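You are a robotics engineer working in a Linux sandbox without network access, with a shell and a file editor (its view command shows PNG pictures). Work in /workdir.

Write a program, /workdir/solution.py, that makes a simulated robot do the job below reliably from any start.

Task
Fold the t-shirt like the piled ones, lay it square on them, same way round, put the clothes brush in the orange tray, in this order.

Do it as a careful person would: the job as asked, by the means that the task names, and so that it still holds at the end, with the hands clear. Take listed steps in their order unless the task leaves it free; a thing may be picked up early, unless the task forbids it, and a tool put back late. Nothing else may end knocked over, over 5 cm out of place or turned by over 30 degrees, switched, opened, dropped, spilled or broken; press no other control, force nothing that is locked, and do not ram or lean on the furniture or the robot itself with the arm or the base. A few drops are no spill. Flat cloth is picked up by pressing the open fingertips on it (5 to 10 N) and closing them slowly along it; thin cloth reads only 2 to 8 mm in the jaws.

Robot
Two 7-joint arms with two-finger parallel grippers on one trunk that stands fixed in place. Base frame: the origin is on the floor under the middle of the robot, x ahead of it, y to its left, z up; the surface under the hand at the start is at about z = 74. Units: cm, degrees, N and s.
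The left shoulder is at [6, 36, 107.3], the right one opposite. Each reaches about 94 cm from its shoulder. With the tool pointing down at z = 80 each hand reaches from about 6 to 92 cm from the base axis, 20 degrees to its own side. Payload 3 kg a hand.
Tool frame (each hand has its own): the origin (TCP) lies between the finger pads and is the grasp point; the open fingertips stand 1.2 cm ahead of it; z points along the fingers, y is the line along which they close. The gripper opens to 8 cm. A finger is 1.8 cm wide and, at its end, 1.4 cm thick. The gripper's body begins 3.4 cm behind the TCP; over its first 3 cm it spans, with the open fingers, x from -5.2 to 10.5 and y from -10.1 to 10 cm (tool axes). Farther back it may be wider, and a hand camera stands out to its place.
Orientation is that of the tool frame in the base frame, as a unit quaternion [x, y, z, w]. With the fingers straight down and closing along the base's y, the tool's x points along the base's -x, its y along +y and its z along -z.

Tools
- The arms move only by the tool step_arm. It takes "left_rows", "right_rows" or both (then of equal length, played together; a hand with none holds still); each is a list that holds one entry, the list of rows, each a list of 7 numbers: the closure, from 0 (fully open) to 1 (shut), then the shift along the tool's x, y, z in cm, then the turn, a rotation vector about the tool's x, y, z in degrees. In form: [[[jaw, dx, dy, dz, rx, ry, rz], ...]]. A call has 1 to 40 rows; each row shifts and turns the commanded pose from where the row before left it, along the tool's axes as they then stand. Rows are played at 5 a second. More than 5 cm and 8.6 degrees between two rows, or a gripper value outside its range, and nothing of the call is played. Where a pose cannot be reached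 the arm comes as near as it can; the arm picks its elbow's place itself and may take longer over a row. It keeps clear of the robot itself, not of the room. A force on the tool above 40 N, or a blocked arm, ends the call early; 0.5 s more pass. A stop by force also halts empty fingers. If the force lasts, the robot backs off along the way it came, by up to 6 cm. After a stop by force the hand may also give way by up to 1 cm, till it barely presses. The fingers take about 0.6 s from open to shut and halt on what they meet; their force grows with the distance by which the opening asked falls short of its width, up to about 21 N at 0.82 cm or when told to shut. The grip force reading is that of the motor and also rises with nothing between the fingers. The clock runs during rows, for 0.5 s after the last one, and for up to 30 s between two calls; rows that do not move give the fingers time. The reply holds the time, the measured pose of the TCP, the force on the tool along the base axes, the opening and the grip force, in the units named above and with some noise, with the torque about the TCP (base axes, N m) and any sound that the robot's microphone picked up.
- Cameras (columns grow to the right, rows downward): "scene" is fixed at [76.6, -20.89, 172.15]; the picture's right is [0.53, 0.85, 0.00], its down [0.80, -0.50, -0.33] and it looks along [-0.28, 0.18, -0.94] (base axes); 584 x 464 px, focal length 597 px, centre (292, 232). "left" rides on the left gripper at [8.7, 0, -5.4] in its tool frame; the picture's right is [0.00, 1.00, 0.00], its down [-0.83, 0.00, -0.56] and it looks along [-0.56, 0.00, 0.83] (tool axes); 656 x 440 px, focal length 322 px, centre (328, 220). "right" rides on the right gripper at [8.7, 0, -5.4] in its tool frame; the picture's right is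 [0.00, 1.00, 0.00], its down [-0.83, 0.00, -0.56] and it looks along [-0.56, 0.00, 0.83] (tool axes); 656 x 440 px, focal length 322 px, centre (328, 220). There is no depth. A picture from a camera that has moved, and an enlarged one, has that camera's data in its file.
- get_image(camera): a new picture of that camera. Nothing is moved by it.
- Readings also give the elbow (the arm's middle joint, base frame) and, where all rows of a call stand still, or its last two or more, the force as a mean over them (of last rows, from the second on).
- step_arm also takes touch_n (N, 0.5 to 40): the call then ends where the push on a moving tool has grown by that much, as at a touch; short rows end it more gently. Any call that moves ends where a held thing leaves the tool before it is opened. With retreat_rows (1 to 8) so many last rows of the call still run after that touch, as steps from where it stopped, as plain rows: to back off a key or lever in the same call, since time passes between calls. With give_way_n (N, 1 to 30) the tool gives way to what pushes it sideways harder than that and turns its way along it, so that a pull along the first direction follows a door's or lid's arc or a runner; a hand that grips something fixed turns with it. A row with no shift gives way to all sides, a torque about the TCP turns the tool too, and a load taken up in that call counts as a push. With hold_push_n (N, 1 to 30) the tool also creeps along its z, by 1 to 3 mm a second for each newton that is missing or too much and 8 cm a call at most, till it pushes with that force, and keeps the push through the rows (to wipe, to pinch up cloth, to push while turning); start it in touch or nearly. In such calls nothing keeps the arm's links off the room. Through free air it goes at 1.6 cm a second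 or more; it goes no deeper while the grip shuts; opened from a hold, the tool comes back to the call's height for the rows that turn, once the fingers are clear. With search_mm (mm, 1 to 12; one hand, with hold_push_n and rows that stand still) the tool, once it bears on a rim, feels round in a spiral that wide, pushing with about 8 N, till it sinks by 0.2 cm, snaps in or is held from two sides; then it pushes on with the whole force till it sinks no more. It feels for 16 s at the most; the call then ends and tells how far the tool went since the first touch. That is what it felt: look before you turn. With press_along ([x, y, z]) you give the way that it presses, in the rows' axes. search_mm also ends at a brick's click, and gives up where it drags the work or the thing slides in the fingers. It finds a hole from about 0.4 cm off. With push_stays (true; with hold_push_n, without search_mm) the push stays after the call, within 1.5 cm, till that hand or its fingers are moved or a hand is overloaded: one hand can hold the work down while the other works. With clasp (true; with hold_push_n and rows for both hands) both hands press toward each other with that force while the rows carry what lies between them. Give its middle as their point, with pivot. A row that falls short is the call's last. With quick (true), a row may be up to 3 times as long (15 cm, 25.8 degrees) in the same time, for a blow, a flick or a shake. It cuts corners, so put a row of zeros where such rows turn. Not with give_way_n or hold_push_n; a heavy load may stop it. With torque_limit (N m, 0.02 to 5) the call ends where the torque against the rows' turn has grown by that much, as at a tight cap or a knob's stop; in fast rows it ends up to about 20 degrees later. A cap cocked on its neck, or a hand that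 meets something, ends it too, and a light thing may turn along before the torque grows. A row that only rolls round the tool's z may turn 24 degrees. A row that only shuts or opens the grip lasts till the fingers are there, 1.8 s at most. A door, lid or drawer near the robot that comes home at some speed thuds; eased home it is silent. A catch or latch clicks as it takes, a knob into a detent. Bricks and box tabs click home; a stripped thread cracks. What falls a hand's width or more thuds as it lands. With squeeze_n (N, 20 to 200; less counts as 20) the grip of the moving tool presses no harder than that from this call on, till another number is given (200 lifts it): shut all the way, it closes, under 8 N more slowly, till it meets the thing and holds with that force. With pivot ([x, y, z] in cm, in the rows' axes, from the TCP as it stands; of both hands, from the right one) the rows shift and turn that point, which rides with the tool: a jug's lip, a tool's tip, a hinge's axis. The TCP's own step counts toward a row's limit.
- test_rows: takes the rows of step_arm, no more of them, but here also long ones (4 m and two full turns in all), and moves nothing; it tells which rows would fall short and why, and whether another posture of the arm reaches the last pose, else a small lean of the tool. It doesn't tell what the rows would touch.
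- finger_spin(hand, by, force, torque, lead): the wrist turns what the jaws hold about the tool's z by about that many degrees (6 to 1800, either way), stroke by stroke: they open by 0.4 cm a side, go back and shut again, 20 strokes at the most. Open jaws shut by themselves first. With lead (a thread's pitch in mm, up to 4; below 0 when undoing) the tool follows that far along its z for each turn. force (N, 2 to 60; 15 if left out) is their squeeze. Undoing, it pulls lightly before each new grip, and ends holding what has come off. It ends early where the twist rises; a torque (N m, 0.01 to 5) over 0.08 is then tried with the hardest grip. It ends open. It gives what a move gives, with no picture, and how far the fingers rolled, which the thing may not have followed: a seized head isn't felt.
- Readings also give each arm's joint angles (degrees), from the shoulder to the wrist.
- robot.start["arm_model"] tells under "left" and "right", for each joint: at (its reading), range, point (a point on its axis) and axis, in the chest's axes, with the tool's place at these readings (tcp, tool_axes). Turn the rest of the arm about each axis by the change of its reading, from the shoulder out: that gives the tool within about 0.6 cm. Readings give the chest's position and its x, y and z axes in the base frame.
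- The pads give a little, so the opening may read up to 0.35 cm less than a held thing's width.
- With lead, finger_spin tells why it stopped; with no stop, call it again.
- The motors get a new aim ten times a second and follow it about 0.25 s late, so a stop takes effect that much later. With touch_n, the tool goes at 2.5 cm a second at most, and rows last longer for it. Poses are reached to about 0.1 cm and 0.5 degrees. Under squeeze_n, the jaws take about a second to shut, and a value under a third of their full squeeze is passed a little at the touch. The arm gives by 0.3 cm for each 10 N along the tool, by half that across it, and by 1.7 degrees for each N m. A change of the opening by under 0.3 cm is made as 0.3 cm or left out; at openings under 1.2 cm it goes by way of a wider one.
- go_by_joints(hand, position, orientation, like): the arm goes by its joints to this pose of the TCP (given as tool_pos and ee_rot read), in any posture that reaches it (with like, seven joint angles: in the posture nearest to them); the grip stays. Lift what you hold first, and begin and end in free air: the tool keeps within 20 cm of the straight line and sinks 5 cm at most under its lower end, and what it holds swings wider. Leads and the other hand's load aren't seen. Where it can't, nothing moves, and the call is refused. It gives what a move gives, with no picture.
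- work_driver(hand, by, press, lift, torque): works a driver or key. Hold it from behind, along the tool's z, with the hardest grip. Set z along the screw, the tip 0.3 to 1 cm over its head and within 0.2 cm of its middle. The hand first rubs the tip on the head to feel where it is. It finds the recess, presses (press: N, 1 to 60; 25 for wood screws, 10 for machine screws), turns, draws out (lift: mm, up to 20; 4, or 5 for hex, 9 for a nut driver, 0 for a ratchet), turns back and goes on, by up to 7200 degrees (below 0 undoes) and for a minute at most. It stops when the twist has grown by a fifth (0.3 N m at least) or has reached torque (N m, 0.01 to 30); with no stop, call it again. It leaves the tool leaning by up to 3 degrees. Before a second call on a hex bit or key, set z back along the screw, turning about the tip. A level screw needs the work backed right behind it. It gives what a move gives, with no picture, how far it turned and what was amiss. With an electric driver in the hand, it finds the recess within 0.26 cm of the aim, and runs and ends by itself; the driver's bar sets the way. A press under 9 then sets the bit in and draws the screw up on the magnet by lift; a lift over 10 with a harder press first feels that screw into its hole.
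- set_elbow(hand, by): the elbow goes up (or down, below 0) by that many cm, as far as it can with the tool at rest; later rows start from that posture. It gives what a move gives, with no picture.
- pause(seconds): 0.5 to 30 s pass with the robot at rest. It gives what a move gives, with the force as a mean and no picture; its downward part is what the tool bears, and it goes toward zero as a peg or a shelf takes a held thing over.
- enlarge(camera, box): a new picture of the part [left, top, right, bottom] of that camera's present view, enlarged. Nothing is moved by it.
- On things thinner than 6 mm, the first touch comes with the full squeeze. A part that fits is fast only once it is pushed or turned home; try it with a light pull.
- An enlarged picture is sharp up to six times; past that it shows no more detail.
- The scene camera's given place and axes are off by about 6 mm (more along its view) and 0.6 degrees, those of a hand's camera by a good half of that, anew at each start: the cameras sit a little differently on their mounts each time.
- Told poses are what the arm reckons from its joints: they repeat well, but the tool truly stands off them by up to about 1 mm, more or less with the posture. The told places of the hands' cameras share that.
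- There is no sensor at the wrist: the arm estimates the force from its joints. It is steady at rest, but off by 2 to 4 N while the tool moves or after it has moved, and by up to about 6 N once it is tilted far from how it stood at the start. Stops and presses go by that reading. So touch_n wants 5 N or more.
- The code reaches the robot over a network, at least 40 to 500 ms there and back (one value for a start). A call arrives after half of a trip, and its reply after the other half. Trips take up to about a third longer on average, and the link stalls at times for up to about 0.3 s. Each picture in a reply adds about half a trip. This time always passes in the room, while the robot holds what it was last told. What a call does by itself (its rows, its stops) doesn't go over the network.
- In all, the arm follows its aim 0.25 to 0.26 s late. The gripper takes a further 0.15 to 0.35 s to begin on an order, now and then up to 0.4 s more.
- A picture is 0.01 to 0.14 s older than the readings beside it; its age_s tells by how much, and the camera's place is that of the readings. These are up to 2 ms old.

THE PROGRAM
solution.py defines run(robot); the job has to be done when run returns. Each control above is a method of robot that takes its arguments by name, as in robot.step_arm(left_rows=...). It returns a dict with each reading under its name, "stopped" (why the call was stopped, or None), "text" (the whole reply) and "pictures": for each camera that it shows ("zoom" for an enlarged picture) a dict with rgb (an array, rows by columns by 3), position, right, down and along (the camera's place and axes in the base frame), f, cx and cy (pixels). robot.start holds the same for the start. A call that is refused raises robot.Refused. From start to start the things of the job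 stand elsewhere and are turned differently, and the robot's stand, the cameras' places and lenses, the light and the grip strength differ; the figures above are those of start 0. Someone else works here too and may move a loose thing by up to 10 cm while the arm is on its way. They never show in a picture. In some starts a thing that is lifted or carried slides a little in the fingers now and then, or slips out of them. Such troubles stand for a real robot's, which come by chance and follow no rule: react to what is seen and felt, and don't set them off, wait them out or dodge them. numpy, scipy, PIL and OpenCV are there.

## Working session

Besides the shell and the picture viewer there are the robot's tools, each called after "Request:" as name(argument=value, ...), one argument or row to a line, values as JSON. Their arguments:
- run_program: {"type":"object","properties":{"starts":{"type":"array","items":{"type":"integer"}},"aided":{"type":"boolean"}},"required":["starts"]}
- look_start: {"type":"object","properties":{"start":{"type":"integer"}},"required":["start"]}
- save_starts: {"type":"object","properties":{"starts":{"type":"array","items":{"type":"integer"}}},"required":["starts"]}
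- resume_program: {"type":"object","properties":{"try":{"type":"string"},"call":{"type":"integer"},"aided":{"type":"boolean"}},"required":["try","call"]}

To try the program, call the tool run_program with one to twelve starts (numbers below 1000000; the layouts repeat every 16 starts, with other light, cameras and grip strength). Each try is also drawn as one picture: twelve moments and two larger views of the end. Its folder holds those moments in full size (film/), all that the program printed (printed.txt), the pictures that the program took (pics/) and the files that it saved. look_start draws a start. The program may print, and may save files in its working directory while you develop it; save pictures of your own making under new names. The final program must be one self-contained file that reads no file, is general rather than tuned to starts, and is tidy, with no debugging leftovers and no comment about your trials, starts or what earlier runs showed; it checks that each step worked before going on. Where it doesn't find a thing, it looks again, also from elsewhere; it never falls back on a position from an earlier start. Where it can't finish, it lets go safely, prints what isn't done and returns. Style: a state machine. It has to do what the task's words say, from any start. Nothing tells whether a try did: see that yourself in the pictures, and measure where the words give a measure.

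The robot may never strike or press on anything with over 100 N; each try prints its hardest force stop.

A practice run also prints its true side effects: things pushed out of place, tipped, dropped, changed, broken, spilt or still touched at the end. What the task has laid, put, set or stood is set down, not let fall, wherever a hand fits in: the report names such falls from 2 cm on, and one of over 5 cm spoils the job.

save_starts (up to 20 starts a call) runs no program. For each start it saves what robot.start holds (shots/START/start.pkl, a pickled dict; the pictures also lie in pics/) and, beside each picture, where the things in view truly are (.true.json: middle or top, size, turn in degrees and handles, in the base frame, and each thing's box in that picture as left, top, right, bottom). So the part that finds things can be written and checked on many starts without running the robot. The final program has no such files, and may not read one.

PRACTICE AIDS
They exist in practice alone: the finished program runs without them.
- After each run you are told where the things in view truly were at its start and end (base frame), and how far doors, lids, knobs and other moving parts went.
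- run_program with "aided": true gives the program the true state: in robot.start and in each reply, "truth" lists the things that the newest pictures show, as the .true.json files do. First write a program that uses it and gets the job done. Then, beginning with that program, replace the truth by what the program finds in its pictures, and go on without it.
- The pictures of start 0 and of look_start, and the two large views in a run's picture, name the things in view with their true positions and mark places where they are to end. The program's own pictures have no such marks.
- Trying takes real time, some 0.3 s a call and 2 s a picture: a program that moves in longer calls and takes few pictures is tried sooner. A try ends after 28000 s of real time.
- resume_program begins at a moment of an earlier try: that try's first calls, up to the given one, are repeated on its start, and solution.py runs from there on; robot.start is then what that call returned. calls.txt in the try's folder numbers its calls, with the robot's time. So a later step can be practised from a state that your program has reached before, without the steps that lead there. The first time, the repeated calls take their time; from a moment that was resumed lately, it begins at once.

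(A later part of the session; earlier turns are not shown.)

View /workdir/tmp/a.png

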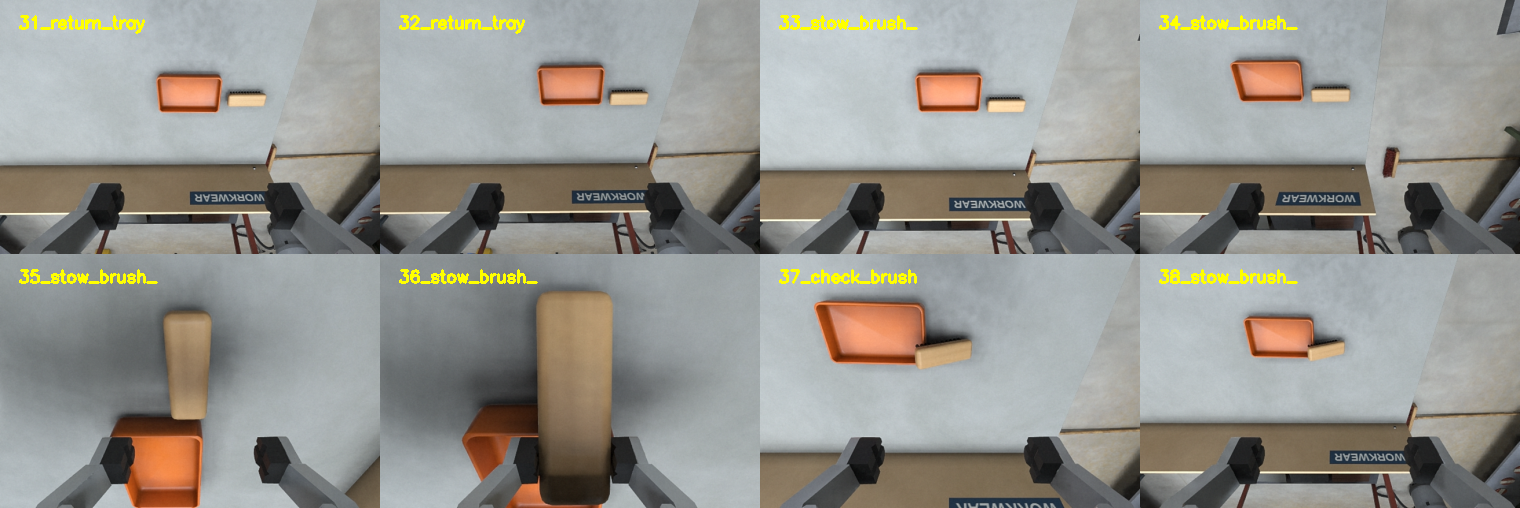

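```bash
cd /workdir; wc -l dev/main.py; sed -n 1,330p dev/main.py
```

```text
895 dev/main.py
"""Fold the t-shirt, lay it square on the pile, then put the clothes brush in the tray.

The shirt is lifted by its shoulders and laid down folded in half. Both hands then take it
along one side fold and lay it on the pile in a to-and-fro sweep that turns both sides
under. The left arm cannot reach the pile, so the pile is slid near for this and slid
back afterwards. Units are cm, degrees and N, in the base frame.
"""
import math
import re
from collections import Counter, namedtuple

import cv2
import numpy as np
from scipy.ndimage import map_coordinates
from scipy.optimize import minimize
from scipy.spatial.transform import Rotation

HANDS = ("left", "right")
SHOULDER = {"left": np.array([6.0, 36.0, 107.3]), "right": np.array([6.0, -36.0, 107.3])}
REST = {"left": np.array([46.0, 36.0, 106.0]), "right": np.array([46.0, -40.0, 106.0])}
REST_POSTURE = [0, -18, 0, 140, 0, 58, 0]
CAMERA_MOUNT = np.array([8.7, 0.0, -5.4])
SPAN_MIN, SPAN_MAX = 27.0, 69.0
TABLE = 74.0

# Half of the flat shirt's top edge, as (depth behind the collar's points, distance from the middle).
SEAM = np.array([(2.6, 0), (2.4, 3), (2.0, 5), (1.3, 6.5), (0, 7.8), (1.7, 9), (2.3, 10),
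                 (4.0, 14), (5.7, 18), (6.6, 20), (7.85, 22)])
SHIRT_LENGTH = 68.5
SHIRT_HALF_WIDTH = 24.5
# Half of a piled shirt's outline, as (distance toward the collar, distance from the middle).
PILED = np.array([(-18.2, 0), (-18.2, 5), (-17.6, 12.5), (-16.5, 13.7), (13.5, 13.8), (14.7, 13),
                  (15.3, 10), (17.1, 7), (15.9, 4), (15.7, 0)])
FOLDED_LENGTH, FOLDED_WIDTH = 36.3, 28.6
PILE_LENGTH = 37.2
PRINT_DEPTH = 22.5
PILE_TOP = TABLE + 5.9
BRUSH_SIZE = (11.0, 3.8, 3.6)
TRAY_SIZE = (18.0, 11.0, 3.5)

SHOULDER_GRIP = (9.1, 22.0)
SIDE_FOLD = 13.0
HEM_LANDING, HEM_DRAG, HEM_DEPTH = 5.5, 16.0, 6.5
SEAM_GRIP = (4.0, 8.0)
FOLD_GRIP = (2.4, 6.0)
STRETCH, SPREAD = 1.0, 4.0
# The sweep over the pile: shift toward its collars, distance from its right side, height over it,
# turn of the held edge, and the lean of the left and right tools.
SWEEP = [(2.1, 23, 49, -30, 35, 0), (2.1, 15, 43, -1, 57, -8), (2.1, 11.3, 37, 0, 52, -4), (2.1, 1.8, 26.5, 0, 50, 10),
         (1.7, 9, 21, 0, 45, 20), (0.9, 17.3, 12.5, -1, 40, 30), (0.1, 23.9, 6, -2.5, 40, 40), (-0.2, 26, 3.5, -2.5, 40, 40)]
STATION_TURN, STATION_X = -3.5, (51.5, 54.0)

Place = namedtuple("Place", "at turn")
HalfFold = namedtuple("HalfFold", "seam_end fold_end length")


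class Trouble(Exception):
    """A step that cannot be completed."""


# ---------------------------------------------------------------- geometry

def unit(bearing):
    return np.array([math.cos(math.radians(bearing)), math.sin(math.radians(bearing)), 0.0])


def bearing_of(vector):
    return math.degrees(math.atan2(vector[1], vector[0]))


def wrap(angle, period=360.0):
    return (angle + period / 2) % period - period / 2


def level(point, z):
    return np.array([point[0], point[1], z], float)


def apart(a, b):
    return math.hypot(a[0] - b[0], a[1] - b[1])


def spot(place, ahead, left, z):
    """The point at these distances ahead of and to the left of a place, at height z."""
    return level(place.at + ahead * unit(place.turn) + left * unit(place.turn + 90), z)


def leaning(toward, by):
    """The turn that leans the fingertips of a hanging tool toward a bearing."""
    return Rotation.from_rotvec(unit(toward - 90) * math.radians(by))


def tool(yaw, lean=0.0, toward=None):
    """A hanging tool. At yaw 0 it closes along y and has its camera on the robot's side."""
    hanging = Rotation.from_euler("yz", [180, yaw], degrees=True)
    return leaning(yaw if toward is None else toward, lean) * hanging


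def arm_span(hand, point, turn):
    """How far the arm has to stretch from shoulder to wrist for this pose."""
    axis = turn.apply([0, 0, 1])
    wrist = point - 20.7 * axis - SHOULDER[hand]
    along = wrist @ axis
    return math.hypot(along, math.sqrt(max(wrist @ wrist - along ** 2, 0)) - 8.8)


def within_reach(hand, point, turn):
    """The pose, with the tool leaned just enough for the arm to take it."""
    outward = bearing_of(point - SHOULDER[hand])
    if arm_span(hand, point, turn) < SPAN_MIN:
        turns = [turn * Rotation.from_euler("y", by, degrees=True) for by in range(26)]
    else:
        turns = [leaning(outward, by) * turn for by in range(70)]
    for candidate in turns:
        if SPAN_MIN <= arm_span(hand, point, candidate) <= SPAN_MAX:
            return point, candidate
    return point, turns[-1]


def viewpoint(hand, target, height, yaw):
    """A pose whose camera sees the target clear of the fingers, from as steeply above as can be."""
    for back in range(3, 70, 2):
        turn = tool(yaw, math.degrees(math.atan2(back, height)) - 23)
        point = target + [0, 0, height] - back * unit(yaw) - turn.apply(CAMERA_MOUNT)
        if arm_span(hand, point, turn) < SPAN_MAX - 2:
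            break
    return point, turn


# ---------------------------------------------------------------- vision

def solid(mask):
    """The patches of a mask, each filled out to its convex hull."""
    mask = cv2.morphologyEx(mask.astype(np.uint8), cv2.MORPH_CLOSE, np.ones((3, 3)))
    filled = np.zeros(mask.shape, np.float32)
    for contour in cv2.findContours(mask, cv2.RETR_EXTERNAL, cv2.CHAIN_APPROX_SIMPLE)[0]:
        cv2.fillConvexPoly(filled, cv2.convexHull(contour), 1.0)
    return filled


class View:
    """One picture, with its colours measured against the bare table's."""

    def __init__(self, picture):
        self.picture = picture
        self.light = np.log(cv2.GaussianBlur(picture["rgb"].astype(np.float32), (0, 0), 0.8) + 8)
        green = self.light[..., 1]
        red, blue = self.light[..., 0] - green, self.light[..., 2] - green
        plain = (red + blue < 0.22) & (np.abs(red - blue) < 0.45)
        if plain.any():
            plain &= green >= np.median(green[plain])
            red, blue = red - np.median(red[plain]), blue - np.median(blue[plain])
        purple = np.where(blue > 0.03, red + blue, 0)
        full = np.median(purple[purple > 0.25]) if (purple > 0.25).any() else 1.0
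        self.cloth = np.clip((purple / full - 0.2) / 0.6, 0, 1)
        orange = (red > 0.36) & (blue < -0.2)
        fringe = cv2.dilate(orange.astype(np.uint8), np.ones((5, 5))) > 0
        self.orange = solid(orange)
        self.wood = solid((red > 0.02) & (blue < -0.14) & (red + blue < 0) & ~fringe)

    def sample(self, layer, points):
        """The layer's values where these points of the room appear; 0 outside the picture."""
        camera = self.picture
        rays = np.asarray(points, float) - camera["position"]
        scale = camera["f"] / np.maximum(rays @ camera["along"], 1e-3)
        column = camera["cx"] - 0.5 + scale * (rays @ camera["right"])
        row = camera["cy"] - 0.5 + scale * (rays @ camera["down"])
        return map_coordinates(layer, [row, column], order=1)

    def footprint(self, layer, x, y, heights):
        """How surely a body of this colour stands over (x, y) at all these heights."""
        x, y = np.broadcast_arrays(x, y)
        return np.min([self.sample(layer, np.stack([x, y, np.full(x.shape, z)], -1)) for z in heights], axis=0)

    def cloth_ends(self, start, heading, limit):
        """Distance from start, which lies on cloth, to where the cloth ends in this direction."""
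        steps = np.arange(0, limit, 0.1)
        bare = self.sample(self.cloth, start + steps[:, None] * unit(heading)) < 0.5
        bare = np.convolve(bare, np.ones(8), "valid") > 7.5
        return steps[np.argmax(bare)] if bare.any() else limit


def fit_outline(view, half, heights, around, within, turns):
    """The place where a mirrored outline best parts cloth from table, and how well it does (0 to 1)."""
    line = np.vstack([half[:0:-1] * [1, -1], half]) @ [1, 1j]
    run_up = np.r_[0, np.cumsum(np.abs(np.diff(line)))]
    line = np.interp(np.arange(0, run_up[-1], 0.8), run_up, line)
    inward = -1j * np.diff(line) / np.abs(np.diff(line))
    line = (line[1:] + line[:-1]) / 2

    def score(x, y, turn, gap, every=1):
        sides = np.array([line + gap * inward, line - gap * inward])[:, ::every]
        points = np.asarray(x + 1j * y)[..., None, None] + sides * np.exp(1j * math.radians(turn))
        cloth = view.footprint(view.cloth, points.real, points.imag, heights).mean(-1)
        return cloth[..., 0] - cloth[..., 1]

    x, y = np.meshgrid(*[np.arange(c - within, c + within + 0.1) for c in around[:2]])
    coarse = np.array([score(x, y, turn, 1.3, 3) for turn in turns])
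    k, i, j = np.unravel_index(coarse.argmax(), coarse.shape)
    best = np.array([x[i, j], y[i, j], turns[k]], float)
    best = minimize(lambda p: -sum(score(*p, gap) for gap in (0.15, 0.4, 0.8, 1.3)), best, method="Nelder-Mead",
                    options={"initial_simplex": best + np.vstack([np.zeros(3), np.diag([0.8, 0.8, 3.0])]),
                             "xatol": 0.02, "fatol": 0.002}).x
    return Place(level(best, 0), best[2]), float(score(*best, 1.0))


def find_collar(view, around, within):
    """The middle between the collar's points of the loose shirt, turned toward its hem."""
    place, quality = fit_outline(view, SEAM, [TABLE + 0.25], around, within, np.arange(-36, 37, 4))
    return place if quality > 0.8 else None


def find_pile(view, around, within, top=PILE_TOP - 0.6, least=0.6):
    """The pile's middle, turned toward its collars."""
    place, quality = fit_outline(view, PILED, [TABLE + 1, top], around, within, np.arange(-36, 37, 4))
    return place if quality > least else None


def find_print(view, around):
    """The middle of the white print on the chest of a shirt that lies about here."""
    x, y = np.meshgrid(around[0] + np.arange(-18, 18, 0.2), around[1] + np.arange(-18, 18, 0.2))
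    green, cloth = (view.footprint(layer, x, y, [around[2]]) for layer in (view.light[..., 1], view.cloth))
    if (cloth > 0.6).mean() < 0.2:
        return None
    shirt = cv2.morphologyEx((cloth > 0.6).astype(np.uint8), cv2.MORPH_CLOSE, np.ones((15, 15)))
    white = np.clip(green - np.median(green[cloth > 0.6]) - 0.2, 0, 0.3) * (cloth < 0.8)
    white *= cv2.erode(shirt, np.ones((7, 7)))
    middle = around
    for _ in range(6):
        weight = white * (np.hypot(x - middle[0], y - middle[1]) < 9)
        if weight.sum() < 25:
            return None
        middle = np.array([np.average(x, weights=weight), np.average(y, weights=weight), 0])
    return middle


def find_half_fold(view, around):
    """The shirt folded in half, with both ends of the line where its right side is to be turned under."""
    mark = find_print(view, level(around + [PRINT_DEPTH, 0, 0], TABLE + 0.9))
    if mark is None:
        return None
    collar = Place(mark - [PRINT_DEPTH, 0, 0], 0.0)
    seam = np.interp(SIDE_FOLD, SEAM[:, 1], SEAM[:, 0])
    length = 29 + view.cloth_ends(spot(collar, 29, -SIDE_FOLD, TABLE + 1.2), 0, 18)
    side = 15 + view.cloth_ends(spot(collar, length - 3.5, -15, TABLE + 0.8), -90, 16)
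    seam_end = spot(collar, seam, -SIDE_FOLD, 0)
    fold_end = spot(collar, length, -SIDE_FOLD - np.clip(side - SHIRT_HALF_WIDTH, -3, 3), 0)
    return HalfFold(seam_end, fold_end, apart(seam_end, fold_end) + seam)


def find_box(view, layer, heights, size, slack):
    """The place of the patch of this colour, seen whole, that best fits a length and width."""
    cell = 0.2
    y, x = np.meshgrid(np.arange(-40, 80, cell), np.arange(12, 100, cell))
    mask = (view.footprint(layer, x, y, heights) > 0.5).astype(np.uint8)
    disc = cv2.getStructuringElement(cv2.MORPH_ELLIPSE, (5, 5))
    mask = cv2.morphologyEx(mask, cv2.MORPH_OPEN, disc)
    seen = (view.footprint(np.ones_like(layer), x, y, heights) > 0.5).astype(np.uint8)
    seen = cv2.erode(seen, disc, borderValue=0)
    best, least = None, slack
    for contour in cv2.findContours(mask, cv2.RETR_EXTERNAL, cv2.CHAIN_APPROX_NONE)[0]:
        corners = cv2.boxPoints(cv2.minAreaRect(contour))[:, ::-1] * cell + [x[0, 0], y[0, 0]]
        short, long = sorted(np.diff(corners[:3], axis=0), key=np.linalg.norm)
        misfit = max(abs(np.linalg.norm(long) - size[0]), abs(np.linalg.norm(short) - size[1]))
        if misfit < least and seen[contour[:, 0, 1], contour[:, 0, 0]].all():
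            best, least = Place(level(corners.mean(0), 0), wrap(bearing_of(long), 180)), misfit
    return best


def find_brush(view, foot=TABLE):
    return find_box(view, view.wood, [foot + 2.2, foot + BRUSH_SIZE[2] - 0.2], BRUSH_SIZE, 2.6)


def find_tray(view):
    return find_box(view, view.orange, [TABLE + 1.5, TABLE + TRAY_SIZE[2]], TRAY_SIZE, 3.0)


def find_table_edge(view, collar):
    """The x of the table's near edge: the first straight line between the collar and the robot."""
    x, y = np.meshgrid(collar.at[0] - np.arange(0.5, 10, 0.1), collar.at[1] + np.arange(-24, 25.0))
    strip = np.array([view.footprint(view.light[..., c], x, y, [TABLE]) for c in range(3)])
    step = np.abs(np.median(strip[..., 6:] - strip[..., :-6], axis=1)).sum(0)
    if step.max() < 0.06:
        return collar.at[0] - 1
    first = np.argmax(step > 0.06)
    return x[0, first + np.argmax(step[first:first + 8]) + 3]


def overhang(view, pile):
    """How far the cloth seen from above reaches past the pile's sides and ends."""
    top = PILE_TOP + 1.5
    probes = [(spot(pile, along, side * 11, top), pile.turn + side * 90, FOLDED_WIDTH / 2 - 11)
              for side in (1, -1) for along in range(-16, 17, 2)]
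    probes += [(spot(pile, end * 12, across, top), pile.turn + 90 - end * 90, 6.6)
               for end in (1, -1) for across in range(-12, 13, 2)]
    return max(view.cloth_ends(start, heading, 20) - inside for start, heading, inside in probes)


# ---------------------------------------------------------------- motion

class Arms:
    """Both arms, driven through way points given as (position, orientation) in the base frame."""

    def __init__(self, robot):
        self.robot, self.now = robot, robot.start
        self.closure = dict.fromkeys(HANDS, 0.0)

    def order(self, control, **arguments):
        """Call a control and keep fresh readings. Tells whether the call went through."""
        try:
            self.now = getattr(self.robot, control)(**arguments)
        except self.robot.Refused:
            self.now = self.robot.pause(seconds=0.5)
            return False
        return True

    def at(self, hand):
        return np.array(self.now[hand + "_tool_pos"], float)

    def turn(self, hand):
        return Rotation.from_quat(self.now[hand + "_ee_rot"])

    def width(self, hand):
        return self.now[hand + "_grip_width"]

    def rows(self, ways, step):
        """Rows through the way points for each hand, and the way point that each row leads to."""
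        last = {hand: (self.at(hand), self.turn(hand)) for hand in ways}
        rows, leads_to = {hand: [] for hand in ways}, []
        for index, goals in enumerate(zip(*ways.values())):
```

```bash
cd /workdir; sed -n 330,640p dev/main.py
```

```text
        for index, goals in enumerate(zip(*ways.values())):
            legs = {hand: (goal[0] - last[hand][0], (last[hand][1].inv() * goal[1]).as_rotvec(degrees=True))
                    for hand, goal in zip(ways, goals)}
            count = max(math.ceil(max(np.linalg.norm(shift) / step, np.linalg.norm(spin) / 8.4, 1))
                        for shift, spin in legs.values())
            for hand, (shift, spin) in legs.items():
                for k in range(count):
                    axes = last[hand][1] * Rotation.from_rotvec(spin * k / count, degrees=True)
                    rows[hand].append([self.closure[hand], *(axes.inv().apply(shift) / count).tolist(),
                                       *(spin / count).tolist()])
            last = dict(zip(ways, goals))
            leads_to += [index] * count
        return rows, leads_to

    def move(self, step=4.9, touch=None, **ways):
        """Go through the way points at `step` cm a row. Tells whether the last one was reached unhindered."""
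        options = {"touch_n": touch} if touch else {}
        for _ in range(12):
            rows, leads_to = self.rows(ways, step)
            if self.order("step_arm", **{hand + "_rows": [r[:40]] for hand, r in rows.items()}, **options):
                if self.now["stopped"]:
                    return False
                short = re.search(r"out of reach[^\n]*?row (\d+)", self.now["text"])
                played = int(short.group(1)) if short else 40
                if played >= len(leads_to) or short and leads_to[played - 1] == leads_to[-1]:
                    break
                going_on = leads_to[played - 1] + 1 if short else leads_to[played]
            else:
                going_on = np.argmin(sum(np.linalg.norm([point - self.at(hand) for point, _ in way], axis=1)
                                         for hand, way in ways.items()))
            ways = {hand: way[going_on:] for hand, way in ways.items()}
        return all(np.linalg.norm(self.at(hand) - way[-1][0]) < 1.5 for hand, way in ways.items())

    def must_move(self, step=4.9, **ways):
        if not self.move(step, **ways):
            raise Trouble(self.now["stopped"] or "a pose was out of reach")

    def shift(self, step=4.9, **offsets):
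        """Move by a list of offsets from the present position, without turning."""
        return self.move(step, **{hand: [(self.at(hand) + offset, self.turn(hand)) for offset in way]
                                  for hand, way in offsets.items()})

    def set_opening(self, **openings):
        """The opening that the fingers take with the next move."""
        self.closure.update({hand: 1 - opening / 8 for hand, opening in openings.items()})

    def grip(self, **openings):
        self.set_opening(**openings)
        self.order("step_arm", **{hand + "_rows": [[[self.closure[hand]] + [0] * 6]] for hand in openings})

    def lower(self, **poses):
        """Bring the fingertips down to these poses, slowly at the last."""
        self.must_move(3, **{hand: [(level(point, TABLE + 3.4), turn)] for hand, (point, turn) in poses.items()})
        self.move(0.5, **{hand: [pose] for hand, pose in poses.items()})

    def pinch(self, drifts, **options):
        """Shut the fingertips slowly along the cloth that they press on, each hand drifting by a vector."""
        rows = {}
        for hand, drift in drifts.items():
            shift = (self.turn(hand).inv().apply(drift) / 8).tolist()
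            closing = np.linspace(self.closure[hand], 1, 9).tolist()
            rows[hand + "_rows"] = [[[closing[0]] + [0] * 6] + [[c, *shift, 0, 0, 0] for c in closing[1:]]
                                    + [[1] + [0] * 6]]
            self.closure[hand] = 1.0
        self.order("step_arm", **rows, **options)

    def rise(self, *hands, z=TABLE + 24):
        low = {hand: [[0, 0, z - self.at(hand)[2]]] for hand in hands if self.at(hand)[2] < z - 1}
        if low:
            self.shift(**low)

    def rest(self, *hands):
        """Bring empty hands up and out of the way, open and in the arms' plain posture."""
        self.rise(*hands)
        for hand in hands:
            if not self.order("go_by_joints", hand=hand, position=REST[hand].tolist(), orientation=[0, 1, 0, 0],
                              like=REST_POSTURE):
                self.move(**{hand: [(REST[hand], tool(0))]})

    def picture(self, hand):
        return View(self.robot.get_image(camera=hand)["pictures"][hand])

    def look(self, hand, target, height=52, yaw=0):
        self.rise(hand)
        self.set_opening(**{hand: 8})
        self.move(**{hand: [viewpoint(hand, target, height, yaw)]})
        return self.picture(hand)

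    def search(self, hand, what, find, target, yaw=0):
        """Look for a thing at the target, then from other places around it."""
        for offset in ((0, 0, 0), (-9, 0, 3), (6, -12, 3), (6, 12, 3), (14, 0, 0)):
            found = find(self.look(hand, target + offset, yaw=yaw))
            if found is not None:
                return found
        raise Trouble(f"the {what} was not found")


# ---------------------------------------------------------------- the job

class Job:
    """The state machine. Each state does one step, checks it and returns the state to go on with."""

    def __init__(self, robot):
        self.arms = Arms(robot)
        self.visits, self.troubles = Counter(), Counter()
        self.undone = ["fold the t-shirt neatly and lay it square on the pile", "put the brush in the tray"]
        self.last_steps = [self.stow_brush]
        self.collar = self.landing = self.half = self.brush = None
        self.tray = self.tray_home = self.pile = self.pile_home = None
        self.laid = False

    def work(self):
        state = self.survey
        while state is not None:
            self.visits[state.__name__] += 1
            try:
                if self.visits[state.__name__] > (14 if "brush" in state.__name__ else 8):
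                    raise Trouble("too many attempts")
                state = state()
            except (Trouble, self.arms.robot.Refused) as trouble:
                print(f"Trouble in {state.__name__}: {trouble}")
                self.let_go()
                self.troubles[state.__name__] += 1
                if self.troubles[state.__name__] > 1 or state in (self.fold_in_half, self.meet_hem, self.lay_on_pile):
                    state = self.wind_up()
        print("Not done: " + "; ".join(self.undone) if self.undone else "The job is done.")

    def owe(self, task, state):
        """Note something that has to be put right before the end."""
        self.undone.append(task)
        self.last_steps.append(state)

    def done(self, task):
        self.undone.remove(task)
        return self.wind_up()

    def wind_up(self):
        return self.last_steps.pop() if self.last_steps else None

    def let_go(self):
        """Set down whatever is held, open the fingers and take the hands clear."""
        arms = self.arms
        holding = [hand for hand in HANDS if arms.closure[hand] == 1]
        if holding:
            floor = PILE_TOP + 2.5 if any(self.over_pile(arms.at(hand)) for hand in holding) else TABLE + 2.4
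            drop = min(arms.at(hand)[2] for hand in holding) - floor
            if drop > 0:
                arms.move(3, touch=8, **{hand: [(arms.at(hand) - [0, 0, drop], arms.turn(hand))] for hand in holding})
            arms.grip(**{hand: min(arms.width(hand) + 3, 8) for hand in holding})
            arms.set_opening(**dict.fromkeys(holding, 8))
        arms.rest(*HANDS)

    def over_pile(self, point):
        return self.pile is not None and apart(point, self.pile.at) < 26

    # -- looking round, and making room

    def survey(self):
        arms = self.arms
        arms.rest(*HANDS)
        self.collar = self.locate_collar(np.array([35.0, -30.0, TABLE]))
        edge = find_table_edge(arms.picture("right"), self.collar)
        self.locate_tray()
        self.landing = Place(np.array([max(edge - 0.3, 28), min(self.tray.at[1] - 0.5, 10.5), 0]), 0.0)
        return self.clear_brush

    def locate_collar(self, around):
        return self.arms.search("right", "t-shirt's collar", lambda view: find_collar(view, around, 22), around)

    def locate_tray(self):
        around = [56, 20] if self.tray is None else self.tray.at
        self.tray = self.arms.search("left", "tray", find_tray, level(around, TABLE))

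    def locate_brush(self):
        around = [48, 20] if self.brush is None else self.brush.at
        self.brush = self.arms.search("left", "brush", find_brush, level(around, TABLE))

    def clear_brush(self):
        """The shirt is folded where the brush lies, so the brush waits beside the tray."""
        parking = Place(level([max(self.tray.at[0] + 4, self.landing.at[0] + 43), self.tray.at[1] + 18], 0), 90.0)
        self.locate_brush()
        if apart(self.brush.at, parking.at) < 4:
            return self.clear_tray
        self.carry_brush(parking, TABLE, via=level([min(self.brush.at[0], self.tray.at[0] - 14), parking.at[1]], 0))
        return self.clear_brush

    def clear_tray(self):
        """The shirt folded in half needs more room than there is in front of the tray."""
        self.locate_tray()
        lacking = self.landing.at[0] + 45 - self.tray.at[0]
        if lacking < 1:
            self.arms.rest("left")
            return self.grip_shoulders
        if self.tray_home is None:
            self.tray_home = self.tray
            self.owe("put the tray back", self.return_tray)
        self.slide_tray(lacking)
        return self.clear_tray

    def return_tray(self):
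        self.locate_tray()
        miss = self.tray_home.at[0] - self.tray.at[0]
        if abs(miss) < 1.5:
            return self.done("put the tray back")
        self.slide_tray(miss)
        return self.return_tray

    def slide_tray(self, distance):
        """Slide the tray away from the robot (or toward it, below 0) with the fingertips inside it."""
        arms, tray = self.arms, Place(self.tray.at, wrap(self.tray.turn + 90, 180))
        way = math.copysign(1, distance)
        wall = way * (TRAY_SIZE[1] / 2 - 1.3)

        def pose(ahead, height):
            return within_reach("left", spot(tray, ahead, 0, TABLE + height), tool(tray.turn))

        arms.set_opening(left=8)
        arms.must_move(left=[pose(0, 20), pose(0, 6)])
        if arms.move(2, touch=9, left=[pose(0, 3.1)]):
            arms.move(1.2, left=[pose(wall + distance, 3.1), pose(wall + distance - 2 * way, 3.3)])
        arms.rise("left")

    # -- the brush

    def carry_brush(self, goal, floor, via=None):
        """Set the brush down at the goal. From too near for the left arm, the right one brings it part way."""
        arms, hand = self.arms, "left"
        if arm_span("left", level(self.brush.at, TABLE + 2.2), tool(0)) < SPAN_MIN:
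            hand, floor, via = "right", TABLE, None
            goal = Place(level([44, self.brush.at[1]], 0), self.brush.turn)
            arms.rest("left")
            arms.move(left=[(REST["left"] + [0, 26, 4], tool(0))])
        if self.pick_brush(hand):
            self.set_down_brush(hand, goal, floor, via)
        arms.grip(**{hand: 5.8})
        arms.rise(hand)
        if hand == "right":
            arms.rest("right")

    def pick_brush(self, hand):
        arms = self.arms
        arms.set_opening(**{hand: 6.8})
        for _ in range(4):
            middle = bearing_of(self.brush.at - SHOULDER[hand]) + (-15 if hand == "left" else 0)
            turn = tool(middle + wrap(self.brush.turn - middle, 180))
            arms.must_move(**{hand: [within_reach(hand, level(self.brush.at, z), turn) for z in (98, TABLE + 12)]})
            seen = find_brush(arms.picture(hand))
            if seen is None:
                return False
            still = apart(seen.at, self.brush.at) < 1.5 and abs(wrap(seen.turn - self.brush.turn, 180)) < 6
            self.brush = seen
            if still:
                break
        if hand == "left" and arm_span(hand, level(self.brush.at, TABLE + 2.2), turn) < SPAN_MIN - 1:
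            return False
        arms.move(**{hand: [within_reach(hand, level(self.brush.at, TABLE + 6), turn)]})
        if not arms.move(2, touch=9, **{hand: [within_reach(hand, level(self.brush.at, TABLE + 2.2), turn)]}):
            return False
        arms.grip(**{hand: 0})
        return self.holds_brush(hand)

    def holds_brush(self, hand):
        return abs(self.arms.width(hand) - BRUSH_SIZE[1]) < 0.6

    def set_down_brush(self, hand, goal, floor, via):
        """Carry the brush low, see how it sits in the fingers, and lower it until it stands."""
        arms = self.arms
        grip_height, start = arms.at(hand)[2] - TABLE, arms.at(hand)
        yaw = bearing_of(arms.turn(hand).apply([-1, 0, 0]))
        spin = wrap(goal.turn - yaw, 180)
        corners = np.array([start, *([] if via is None else [via]), goal.at])[:, :2] @ [1, 1j]
        run_up = np.r_[0, np.cumsum(np.abs(np.diff(corners)))]
        shares = np.linspace(0, 1, 2 + int(run_up[-1] / 3.4))
        points = [np.array([p.real, p.imag, 0]) for p in np.interp(shares * run_up[-1], run_up, corners)]
        near = [abs(point[0] - self.tray.at[0]) < 12 and abs(point[1] - self.tray.at[1]) < 15.5 for point in points]
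        lifts = [4.6 if any(near[max(k - 1, 0):k + 2]) else 1.5 for k in range(len(points))]
        way = [within_reach(hand, level(point, TABLE + grip_height + lift), tool(yaw + spin * min(2 * share, 1)))
               for point, lift, share in zip(points, lifts, shares)]
        if arms.move(3.5, **{hand: way}) and self.holds_brush(hand):
            held = find_brush(arms.picture(hand), TABLE + lifts[-1])
            slid = 0 if held is None else np.clip((held.at - goal.at) @ unit(goal.turn), -4, 4)
            if abs(slid) > 1:
                arms.shift(**{hand: [-slid * unit(goal.turn)]})
        if self.holds_brush(hand):
            down = level(arms.at(hand), floor + grip_height - 0.15), arms.turn(hand)
            arms.move(1, touch=7, **{hand: [down]})
        self.brush = Place(level(arms.at(hand), 0), goal.turn)

    def stow_brush(self):
        self.locate_tray()
        self.locate_brush()
        self.carry_brush(self.tray, TABLE + 0.4)
        return self.check_brush

    def check_brush(self):
        view = self.arms.look("left", level(self.tray.at, TABLE), height=36)
        tray, brush = find_tray(view), find_brush(view, TABLE + 0.4)
        if tray is None or brush is None:
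            return self.stow_brush
        ends = [spot(brush, end * BRUSH_SIZE[0] / 2, 0, 0) - tray.at for end in (1, -1)]
        if any(abs(end @ unit(tray.turn + 90 * k)) > TRAY_SIZE[k] / 2 for end in ends for k in (0, 1)):
            return self.stow_brush
        self.arms.rest("left")
        return self.done("put the brush in the tray")

    # -- folding the shirt in half

    def grip_shoulders(self):
        arms = self.arms
        self.collar = self.locate_collar(level(self.collar.at + [4, 0, 0], TABLE))
        depth, across = SHOULDER_GRIP
```

```bash
cd /workdir; sed -n 640,960p dev/main.py; cat dev/tail.py; cat dev/build.py
```

```text
        depth, across = SHOULDER_GRIP
        poses = {hand: within_reach(hand, spot(self.collar, depth, side * across, TABLE + 1.25),
                                    tool(self.collar.turn - side * 25))
                 for hand, side in zip(HANDS, (1, -1))}
        arms.set_opening(left=4.8, right=4.8)
        arms.must_move(**{hand: [(level(point, TABLE + 14), turn)] for hand, (point, turn) in poses.items()})
        for hand, (point, _) in poses.items():
            view = arms.picture(hand)
            seam = view.cloth_ends(level(point + 2 * unit(self.collar.turn), TABLE + 0.25), self.collar.turn + 180, 10)
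            if abs(seam - (2 + depth - SEAM[-1, 0])) > 1.5:
                return self.start_over
        arms.lower(**poses)
        by_force = {"hold_push_n": 8} if self.visits["start_over"] > 1 else {}
        arms.pinch(dict.fromkeys(HANDS, np.zeros(3)), **by_force)
        return self.fold_in_half if self.holds_cloth() else self.start_over

    def holds_cloth(self):
        return all(0.15 < self.arms.width(hand) < 2.2 for hand in HANDS)

    def start_over(self):
        self.let_go()
        return self.grip_shoulders

    def carry_shoulders(self, middles, step):
        across = np.array([0, SHOULDER_GRIP[1] - 0.3, 0])
        ways = {hand: [within_reach(hand, middle + side * across, tool(0)) for middle in np.array(middles, float)]
                for hand, side in zip(HANDS, (1, -1))}
        return self.arms.move(step, **ways) and self.holds_cloth()

    def fold_in_half(self):
        """Lift the shirt till it hangs, lay it down hem first going outward, and bring the shoulders back over it."""
        arms = self.arms
        x0, y0, _ = (arms.at("left") + arms.at("right")) / 2
        x, y, _ = self.landing.at
        depth = SHOULDER_GRIP[0]
        hanging = TABLE + SHIRT_LENGTH - depth + 0.5
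        upright = TABLE + FOLDED_LENGTH - depth + 3.7
        hem, fold = x + HEM_LANDING, x + FOLDED_LENGTH + 0.3
        lift = [(x0 + 1, y0, 90), (max(x0 + 3, 44), y0 + 0.27 * (y - y0), 115), (46, y0 + 0.62 * (y - y0), hanging + 2),
                (hem + 3, y, hanging + 5), (hem - 8, y, hanging + 5)]
        lay = [(hem - 6, y, hanging + 1), (hem + 3, y, hanging - 4), (hem + HEM_DRAG, y, hanging - 7.5),
               (fold + 2, y, upright), (fold, y, upright - 3), (fold - 9, y, upright - 10), (x + depth + 2, y, TABLE + 7)]
        if not self.carry_shoulders(lift, 4):
            return self.start_over
        arms.order("pause", seconds=0.6)
        return self.meet_hem if self.carry_shoulders(lay, 3) else self.start_over

    def meet_hem(self):
        """See where the hem came to lie, and set the shoulders down to match it."""
        arms, hems = self.arms, []
        for hand, side in zip(HANDS, (1, -1)):
            start = level(arms.at(hand) + [2, -2 * side, 0], TABLE + 0.25)
            hems.append(start[0] - arms.picture(hand).cloth_ends(start, 180, 14))
        x, y, _ = self.landing.at
        print("hems", np.round(hems - x, 1))
        x += np.clip(np.mean(hems) - HEM_DEPTH - x, -2.5, 2.5)
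        self.landing = Place(np.array([x, y, 0]), 0.0)
        self.carry_shoulders([(x + SHOULDER_GRIP[0] - 2, y, TABLE + 3)], 3)
        arms.grip(left=4, right=4)
        arms.rest(*HANDS)
        return self.check_half_fold

    def locate_half_fold(self):
        self.half = self.arms.search("left", "half-folded t-shirt", lambda view: find_half_fold(view, self.landing.at),
                                     spot(self.landing, 18, -7, TABLE))

    def check_half_fold(self):
        self.locate_half_fold()
        if abs(self.half.length - FOLDED_LENGTH) < 6:
            return self.fetch_pile
        self.collar = self.landing
        return self.start_over

    # -- moving the pile

    def locate_pile(self, around, within, **options):
        around = level(around, PILE_TOP)
        yaw = bearing_of(around - SHOULDER["right"])
        self.pile = self.arms.search("right", "pile", lambda view: find_pile(view, around, within, **options),
                                     around, yaw)

    def push_pile(self, toward, distance, swing):
        """Push the lowest shirt with the open fingertips, along an arc that leaves square to a side or an end.

        `toward` is the direction in the pile's own frame and `swing` the turn that the pile is to make on the way.
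        """
        arms = self.arms
        lean = 25 if self.laid or toward == -90 else 15
        depth = (FOLDED_WIDTH if toward % 180 else PILE_LENGTH) / 2
        swing = np.clip(swing, -1.4 * distance, 1.4 * distance)
        lever = np.clip(-400 * math.radians(swing) / distance, -7, 7)
        start = Place(self.pile.at, self.pile.turn + toward)

        def along_arc(share):
            return Place(start.at + share * distance * unit(start.turn + share * swing / 2), start.turn + share * swing)

        def contact(share, gap=0.0, height=0.0):
            place = along_arc(share)
            yaw = place.turn + (180 if toward == -90 else 0)
            nearer = math.copysign(1, (SHOULDER["right"] - place.at) @ unit(place.turn + 90))
            choices = [(by, lever) for by in range(lean, -9, -1)]
            choices += [(-8, lever + nearer * k) for k in range(1, 9) if toward % 180]
            for by, left in choices:
                cos, sin = math.cos(math.radians(by)), math.sin(math.radians(by))
                point = spot(place, -depth - gap - 0.9 * cos - 1.2 * max(sin, 0), left, TABLE + 1.7 + max(-by, 0) / 16)
                turn = tool(min(yaw, 205 + bearing_of(point - SHOULDER["right"])), by, place.turn)
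                if arm_span("right", point, turn) < SPAN_MAX + 1.8:
                    break
            return point + [0, 0, height], turn

        arms.rise("right")
        arms.must_move(right=[(arms.at("right"), tool(start.turn / 2 if toward == 180 else 0)),
                              contact(0, 1.8, 20), contact(0, 1.8, 7)])
        if arms.move(2, touch=12, right=[contact(0, 1.8)]):
            way = [contact(share) for share in np.linspace(0, 1, 9)]
            for _ in range(4):
                way = [pose for pose in way if (pose[0] - arms.at("right")) @ unit(start.turn + swing / 2) > 0]
                if not way or arms.move(1.6, right=way):
                    break
            if self.pile_home is None:
                self.pile_home = self.pile
                self.owe("put the pile back", self.return_pile)
            self.pile = Place(along_arc(1).at, self.pile.turn + swing)
        away = -unit(start.turn + swing)
        arms.shift(1, right=[2 * away + [0, 0, 1.5]])
        arms.shift(right=[2 * away + [0, 0, 13]])
        arms.rest("right")

    def steer_pile(self, goal, play):
        """Push the pile sideways: half way along an S-curve to a far goal, or in one arc to a near one."""
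        way, turn = goal.at - self.pile.at, self.pile.turn
        toward = math.copysign(90, way[1])
        straight = wrap(bearing_of(way) - toward)
        if abs(way[1]) > 28:
            self.push_pile(toward, np.linalg.norm(way) / 2, 2 * straight - (turn + goal.turn) / 2 - turn)
        else:
            final = np.clip(2 * straight - turn, goal.turn - play, goal.turn + play)
            self.push_pile(toward, abs(way[1]) / math.cos(math.radians(turn + final) / 2), final - turn)

    def fetch_pile(self):
        """Slide the pile to where both arms reach over it, just clear of the shirt's sleeve."""
        if self.pile is None:
            self.locate_pile([54, -76], 20)
        else:
            self.locate_pile(self.pile.at, 22)
        x, y, _ = self.pile.at
        station = Place(np.array([np.clip(x, *STATION_X), self.landing.at[1] - 45.5, 0]), STATION_TURN)
        sideways, swing = station.at[1] - y, station.turn - self.pile.turn
        if sideways > 2:
            self.steer_pile(station, 2)
        elif x > STATION_X[1] + 2:
            self.push_pile(180, x - station.at[0], swing)
        elif sideways < -3.5 or abs(swing) > 7:
            self.push_pile(-90, 12 - sideways, swing / 2)
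        else:
            self.arms.rest("right")
            return self.grip_side
        return self.fetch_pile

    def return_pile(self):
        self.locate_pile(self.pile.at, 22, top=PILE_TOP + 1.2, least=0.4)
        miss = self.pile_home.at - self.pile.at
        ahead, left = miss @ unit(self.pile.turn), miss @ unit(self.pile.turn + 90)
        if np.linalg.norm(miss) < 2.6:
            self.arms.rest("right")
            return self.done("put the pile back")
        if abs(left) > min(abs(ahead), 4):
            self.steer_pile(self.pile_home, 4)
        else:
            self.push_pile(0 if ahead > 0 else 180, abs(ahead), 0)
        return self.return_pile

    # -- turning the sides under, on the pile

    def grip_side(self):
        """Pinch through all layers at both ends of the right side's fold line."""
        arms = self.arms
        self.locate_half_fold()
        line = bearing_of(self.half.fold_end - self.half.seam_end)
        inward = line + 38
        goal = level(self.half.seam_end + SEAM_GRIP[0] * unit(line), TABLE + 0.4)
        view = arms.picture("left")
        edge = max(view.cloth_ends(goal + a * unit(inward + 90), inward + 180, 9) for a in (-0.9, 0, 0.9))
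        print("edge", round(edge, 1))
        goal -= np.clip(edge - 4.8, -1, 1) * unit(inward)
        drift = 1.5 * unit(inward)
        poses = {"left": (level(self.half.fold_end - FOLD_GRIP[0] * unit(line), TABLE + 1.2), tool(line - 245, 3, line + 205)),
                 "right": (level(goal - drift, TABLE + 1.25), tool(inward - 90, 3, inward))}
        arms.set_opening(left=FOLD_GRIP[1], right=SEAM_GRIP[1])
        arms.must_move(left=[(np.array([55, 25, 105]), tool(-90)), (np.array([64, 15, 100]), tool(-235)),
                             (level(poses["left"][0], 88), poses["left"][1])],
                       right=[(np.array([46, -32, 104]), tool(-20)), (np.array([45, -25, 100]), tool(-45)),
                              (level(poses["right"][0], 88), poses["right"][1])])
        arms.lower(**poses)
        arms.pinch({"left": np.zeros(3), "right": drift})
        if self.holds_cloth():
            return self.lay_on_pile
        self.let_go()
        return self.grip_side

    def lay_on_pile(self):
        """Lift the shirt, turn it round, and sweep it to and fro so that both sides end up underneath."""
        arms, pile = self.arms, self.pile
        middle = (arms.at("left") + arms.at("right")) / 2
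        half = apart(arms.at("left"), arms.at("right")) / 2 + STRETCH
        line = bearing_of(arms.at("right") - arms.at("left")) % 360
        along = apart(middle, self.half.fold_end) - self.half.length / 2

        def carry(stations, step):
            ways = {hand: [] for hand in HANDS}
            for point, heading, *leans in stations:
                for hand, end, yaw, lean in zip(HANDS, (heading + 180, heading), (-65, 122), leans):
                    turn = leaning(end + 180, SPREAD) * tool(heading + yaw, lean, heading - 90)
                    ways[hand].append(within_reach(hand, np.asarray(point) + half * unit(end), turn))
            arms.move(step, **ways)
            if arms.now["stopped"] or not self.holds_cloth():
                raise Trouble("the t-shirt could not be carried to the pile")

        sweep = [(spot(pile, along + ahead, across - FOLDED_WIDTH / 2, PILE_TOP + z), pile.turn + turn, *leans)
                 for ahead, across, z, turn, *leans in SWEEP]
        carry([(level(middle, 80), line, 0, 0), (level(middle + [2, 4, 0], 92), 190, 0, 0), ((53, 5, 104), 205, 0, 0),
               ((55, 5, 122), 235, 0, 0), ((57, 3, 133), 270, 0, 0)], 3.5)
        carry([((56, -8, 133), 300, 10, 0)] + sweep[:2], 3)
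        arms.order("pause", seconds=1.5)
        carry(sweep[2:4], 2.5)
        carry(sweep[4:], 2.5)
        arms.grip(left=3.5, right=3.5)
        self.laid = True
        arms.set_opening(left=7, right=7)
        back = {hand: arms.turn(hand).apply([0, 0, -6]) for hand in HANDS}
        arms.shift(1.5, **{hand: [back[hand], back[hand] + [0, 0, 6]] for hand in HANDS})
        arms.rest(*HANDS)
        return self.pat_flat

    def pat_flat(self):
        """Press the folds flat along both sides and the folded end."""
        arms, turn = self.arms, tool(self.pile.turn + 90)
        arms.set_opening(right=5.6)
        pats = [(11, 11), (0, 11), (-11, 11), (-12, 4), (-12, -4), (-11, -11), (0, -11), (11, -11)]
        for along, across in pats:
            above = spot(self.pile, along, across, PILE_TOP + 7.5), turn
            arms.move(4, right=[above, (level(above[0], PILE_TOP + 2.3), turn), (level(above[0], PILE_TOP + 2.2), turn), above])
        return self.check_fold

    def check_fold(self):
        view = self.arms.look("right", level(self.pile.at, PILE_TOP), yaw=self.pile.turn)
        due = spot(self.pile, -4.9, 0, PILE_TOP + 1.5)
        mark = find_print(view, due)
        print("check", round(overhang(view, self.pile), 1), None if mark is None else (mark - due)[:2].round(1))
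        if overhang(view, self.pile) < 2.5 and mark is not None and apart(mark, due) < 2.5:
            return self.done("fold the t-shirt neatly and lay it square on the pile")
        return self.wind_up()


def run(robot):
    Job(robot).work()


# ======== dev hooks
import pickle, time, builtins
T0 = time.time()
def log(*a):
    with open("log.txt", "a") as f: builtins.print(f"({time.time()-T0:.0f})", *a, file=f)
class Spy:
    def __init__(self, robot):
        self.r, self.start, self.Refused, self.n, self.state, self.calls = robot, robot.start, robot.Refused, 0, "", 0
    def __getattr__(self, name):
        def call(**kw):
            r = getattr(self.r, name)(**kw); self.calls += 1
            if name == "get_image":
                self.n += 1; d = dict(r["pictures"][kw["camera"]]); d["truth"] = r.get("truth")
                pickle.dump(d, open(f"snap_{self.n:02d}_{self.state}_{kw['camera']}.pkl", "wb"))
            elif "left_tool_pos" in r:
                log(self.calls, name[:4], r["time_s"], *[f"{h[0]}:{[round(v,1) for v in r[h+'_tool_pos']]} F={r[h+'_force'][2]} w={r[h+'_grip_width']} j={[round(a) for a in r[h+'_joint angles']]}".replace(", ", ",") for h in HANDS])
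                if r["stopped"]: log("   STOP", r["stopped"][:110])
                for l in r["text"].split("\n"):
                    if "out of reach" in l: log("   SHORT", l[:150])
            return r
        return call
def hook(name):
    f = getattr(Job, name)
    def g(self):
        spy = self.arms.robot; spy.state = name; log("==", name, "after call", spy.calls)
        if name in BEFORE: BEFORE[name](self)
        spy.state = name
        if name == STOP_AT: self.let_go(); self.undone = ["dev stop"]; return None
        return f(self)
    g.__name__ = name; setattr(Job, name, g)
def endshot(self, name, side=True):
    arms = self.arms; arms.robot.state = name
    arms.look("right", level(self.pile.at, PILE_TOP), yaw=self.pile.turn)
    if side:
        arms.robot.state = name + "side"
        arms.move(left=[(spot(self.pile, 0, 42, 100), tool(self.pile.turn - 90, 20)), (spot(self.pile, 0, 36, 90), tool(self.pile.turn - 90, 35))]); arms.picture("left"); arms.rest("left")
def backshot(self):
    if self.laid and self.visits["return_tray"] == 1:
        self.arms.robot.state = "back"; self.arms.look("right", level(self.pile.at, PILE_TOP), yaw=bearing_of(self.pile.at - SHOULDER["right"])); self.arms.rest("right")
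        log("final", self.pile.at[:2].round(1).tolist(), round(self.pile.turn, 1), "home", self.pile_home.at[:2].round(1).tolist(), round(self.pile_home.turn, 1))
BEFORE = {"return_tray": backshot, "pat_flat": lambda self: endshot(self, "laid", False), "check_fold": lambda self: endshot(self, "end"),
          "lay_on_pile": lambda self: log("half", round(self.half.length, 1), "pile", self.pile.at[:2].round(1).tolist(), round(self.pile.turn, 1))}
STOP_AT = None
for n in "survey clear_brush clear_tray return_tray grip_shoulders start_over fold_in_half meet_hem check_half_fold fetch_pile grip_side lay_on_pile pat_flat check_fold return_pile stow_brush check_brush".split(): hook(n)
_push = Job.push_pile
def push_logged(self, *a):
    log("push from", self.pile.at[:2].round(1).tolist(), round(self.pile.turn, 1), np.round(a, 1).tolist()); _push(self, *a)
Job.push_pile = push_logged
def which(robot):
    p = robot.start["pictures"]["scene"]["position"]
    return min(CAMS, key=lambda k: np.linalg.norm(np.array(CAMS[k]) - p))
def variant(k): pass
def run(robot):
    variant(list(CAMS).index(which(robot)))
    Job(Spy(robot)).work()
import sys,pickle,os
starts=[int(x) for x in sys.argv[1].split(',')]
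T={s:[round(float(v),2) for v in pickle.load(open(f'/workdir/shots/{s}/start.pkl','rb'))['pictures']['scene']['position']] for s in starts if os.path.exists(f'/workdir/shots/{s}/start.pkl')} or {0:[0,0,0]}
src=open('/workdir/dev/main.py').read()+open('/workdir/dev/tail.py').read()+f'CAMS = {T}\n'+''.join(open(f).read() for f in sys.argv[2:])
open('/workdir/solution.py','w').write(src); compile(src,'s','exec'); print('built',list(T))
```

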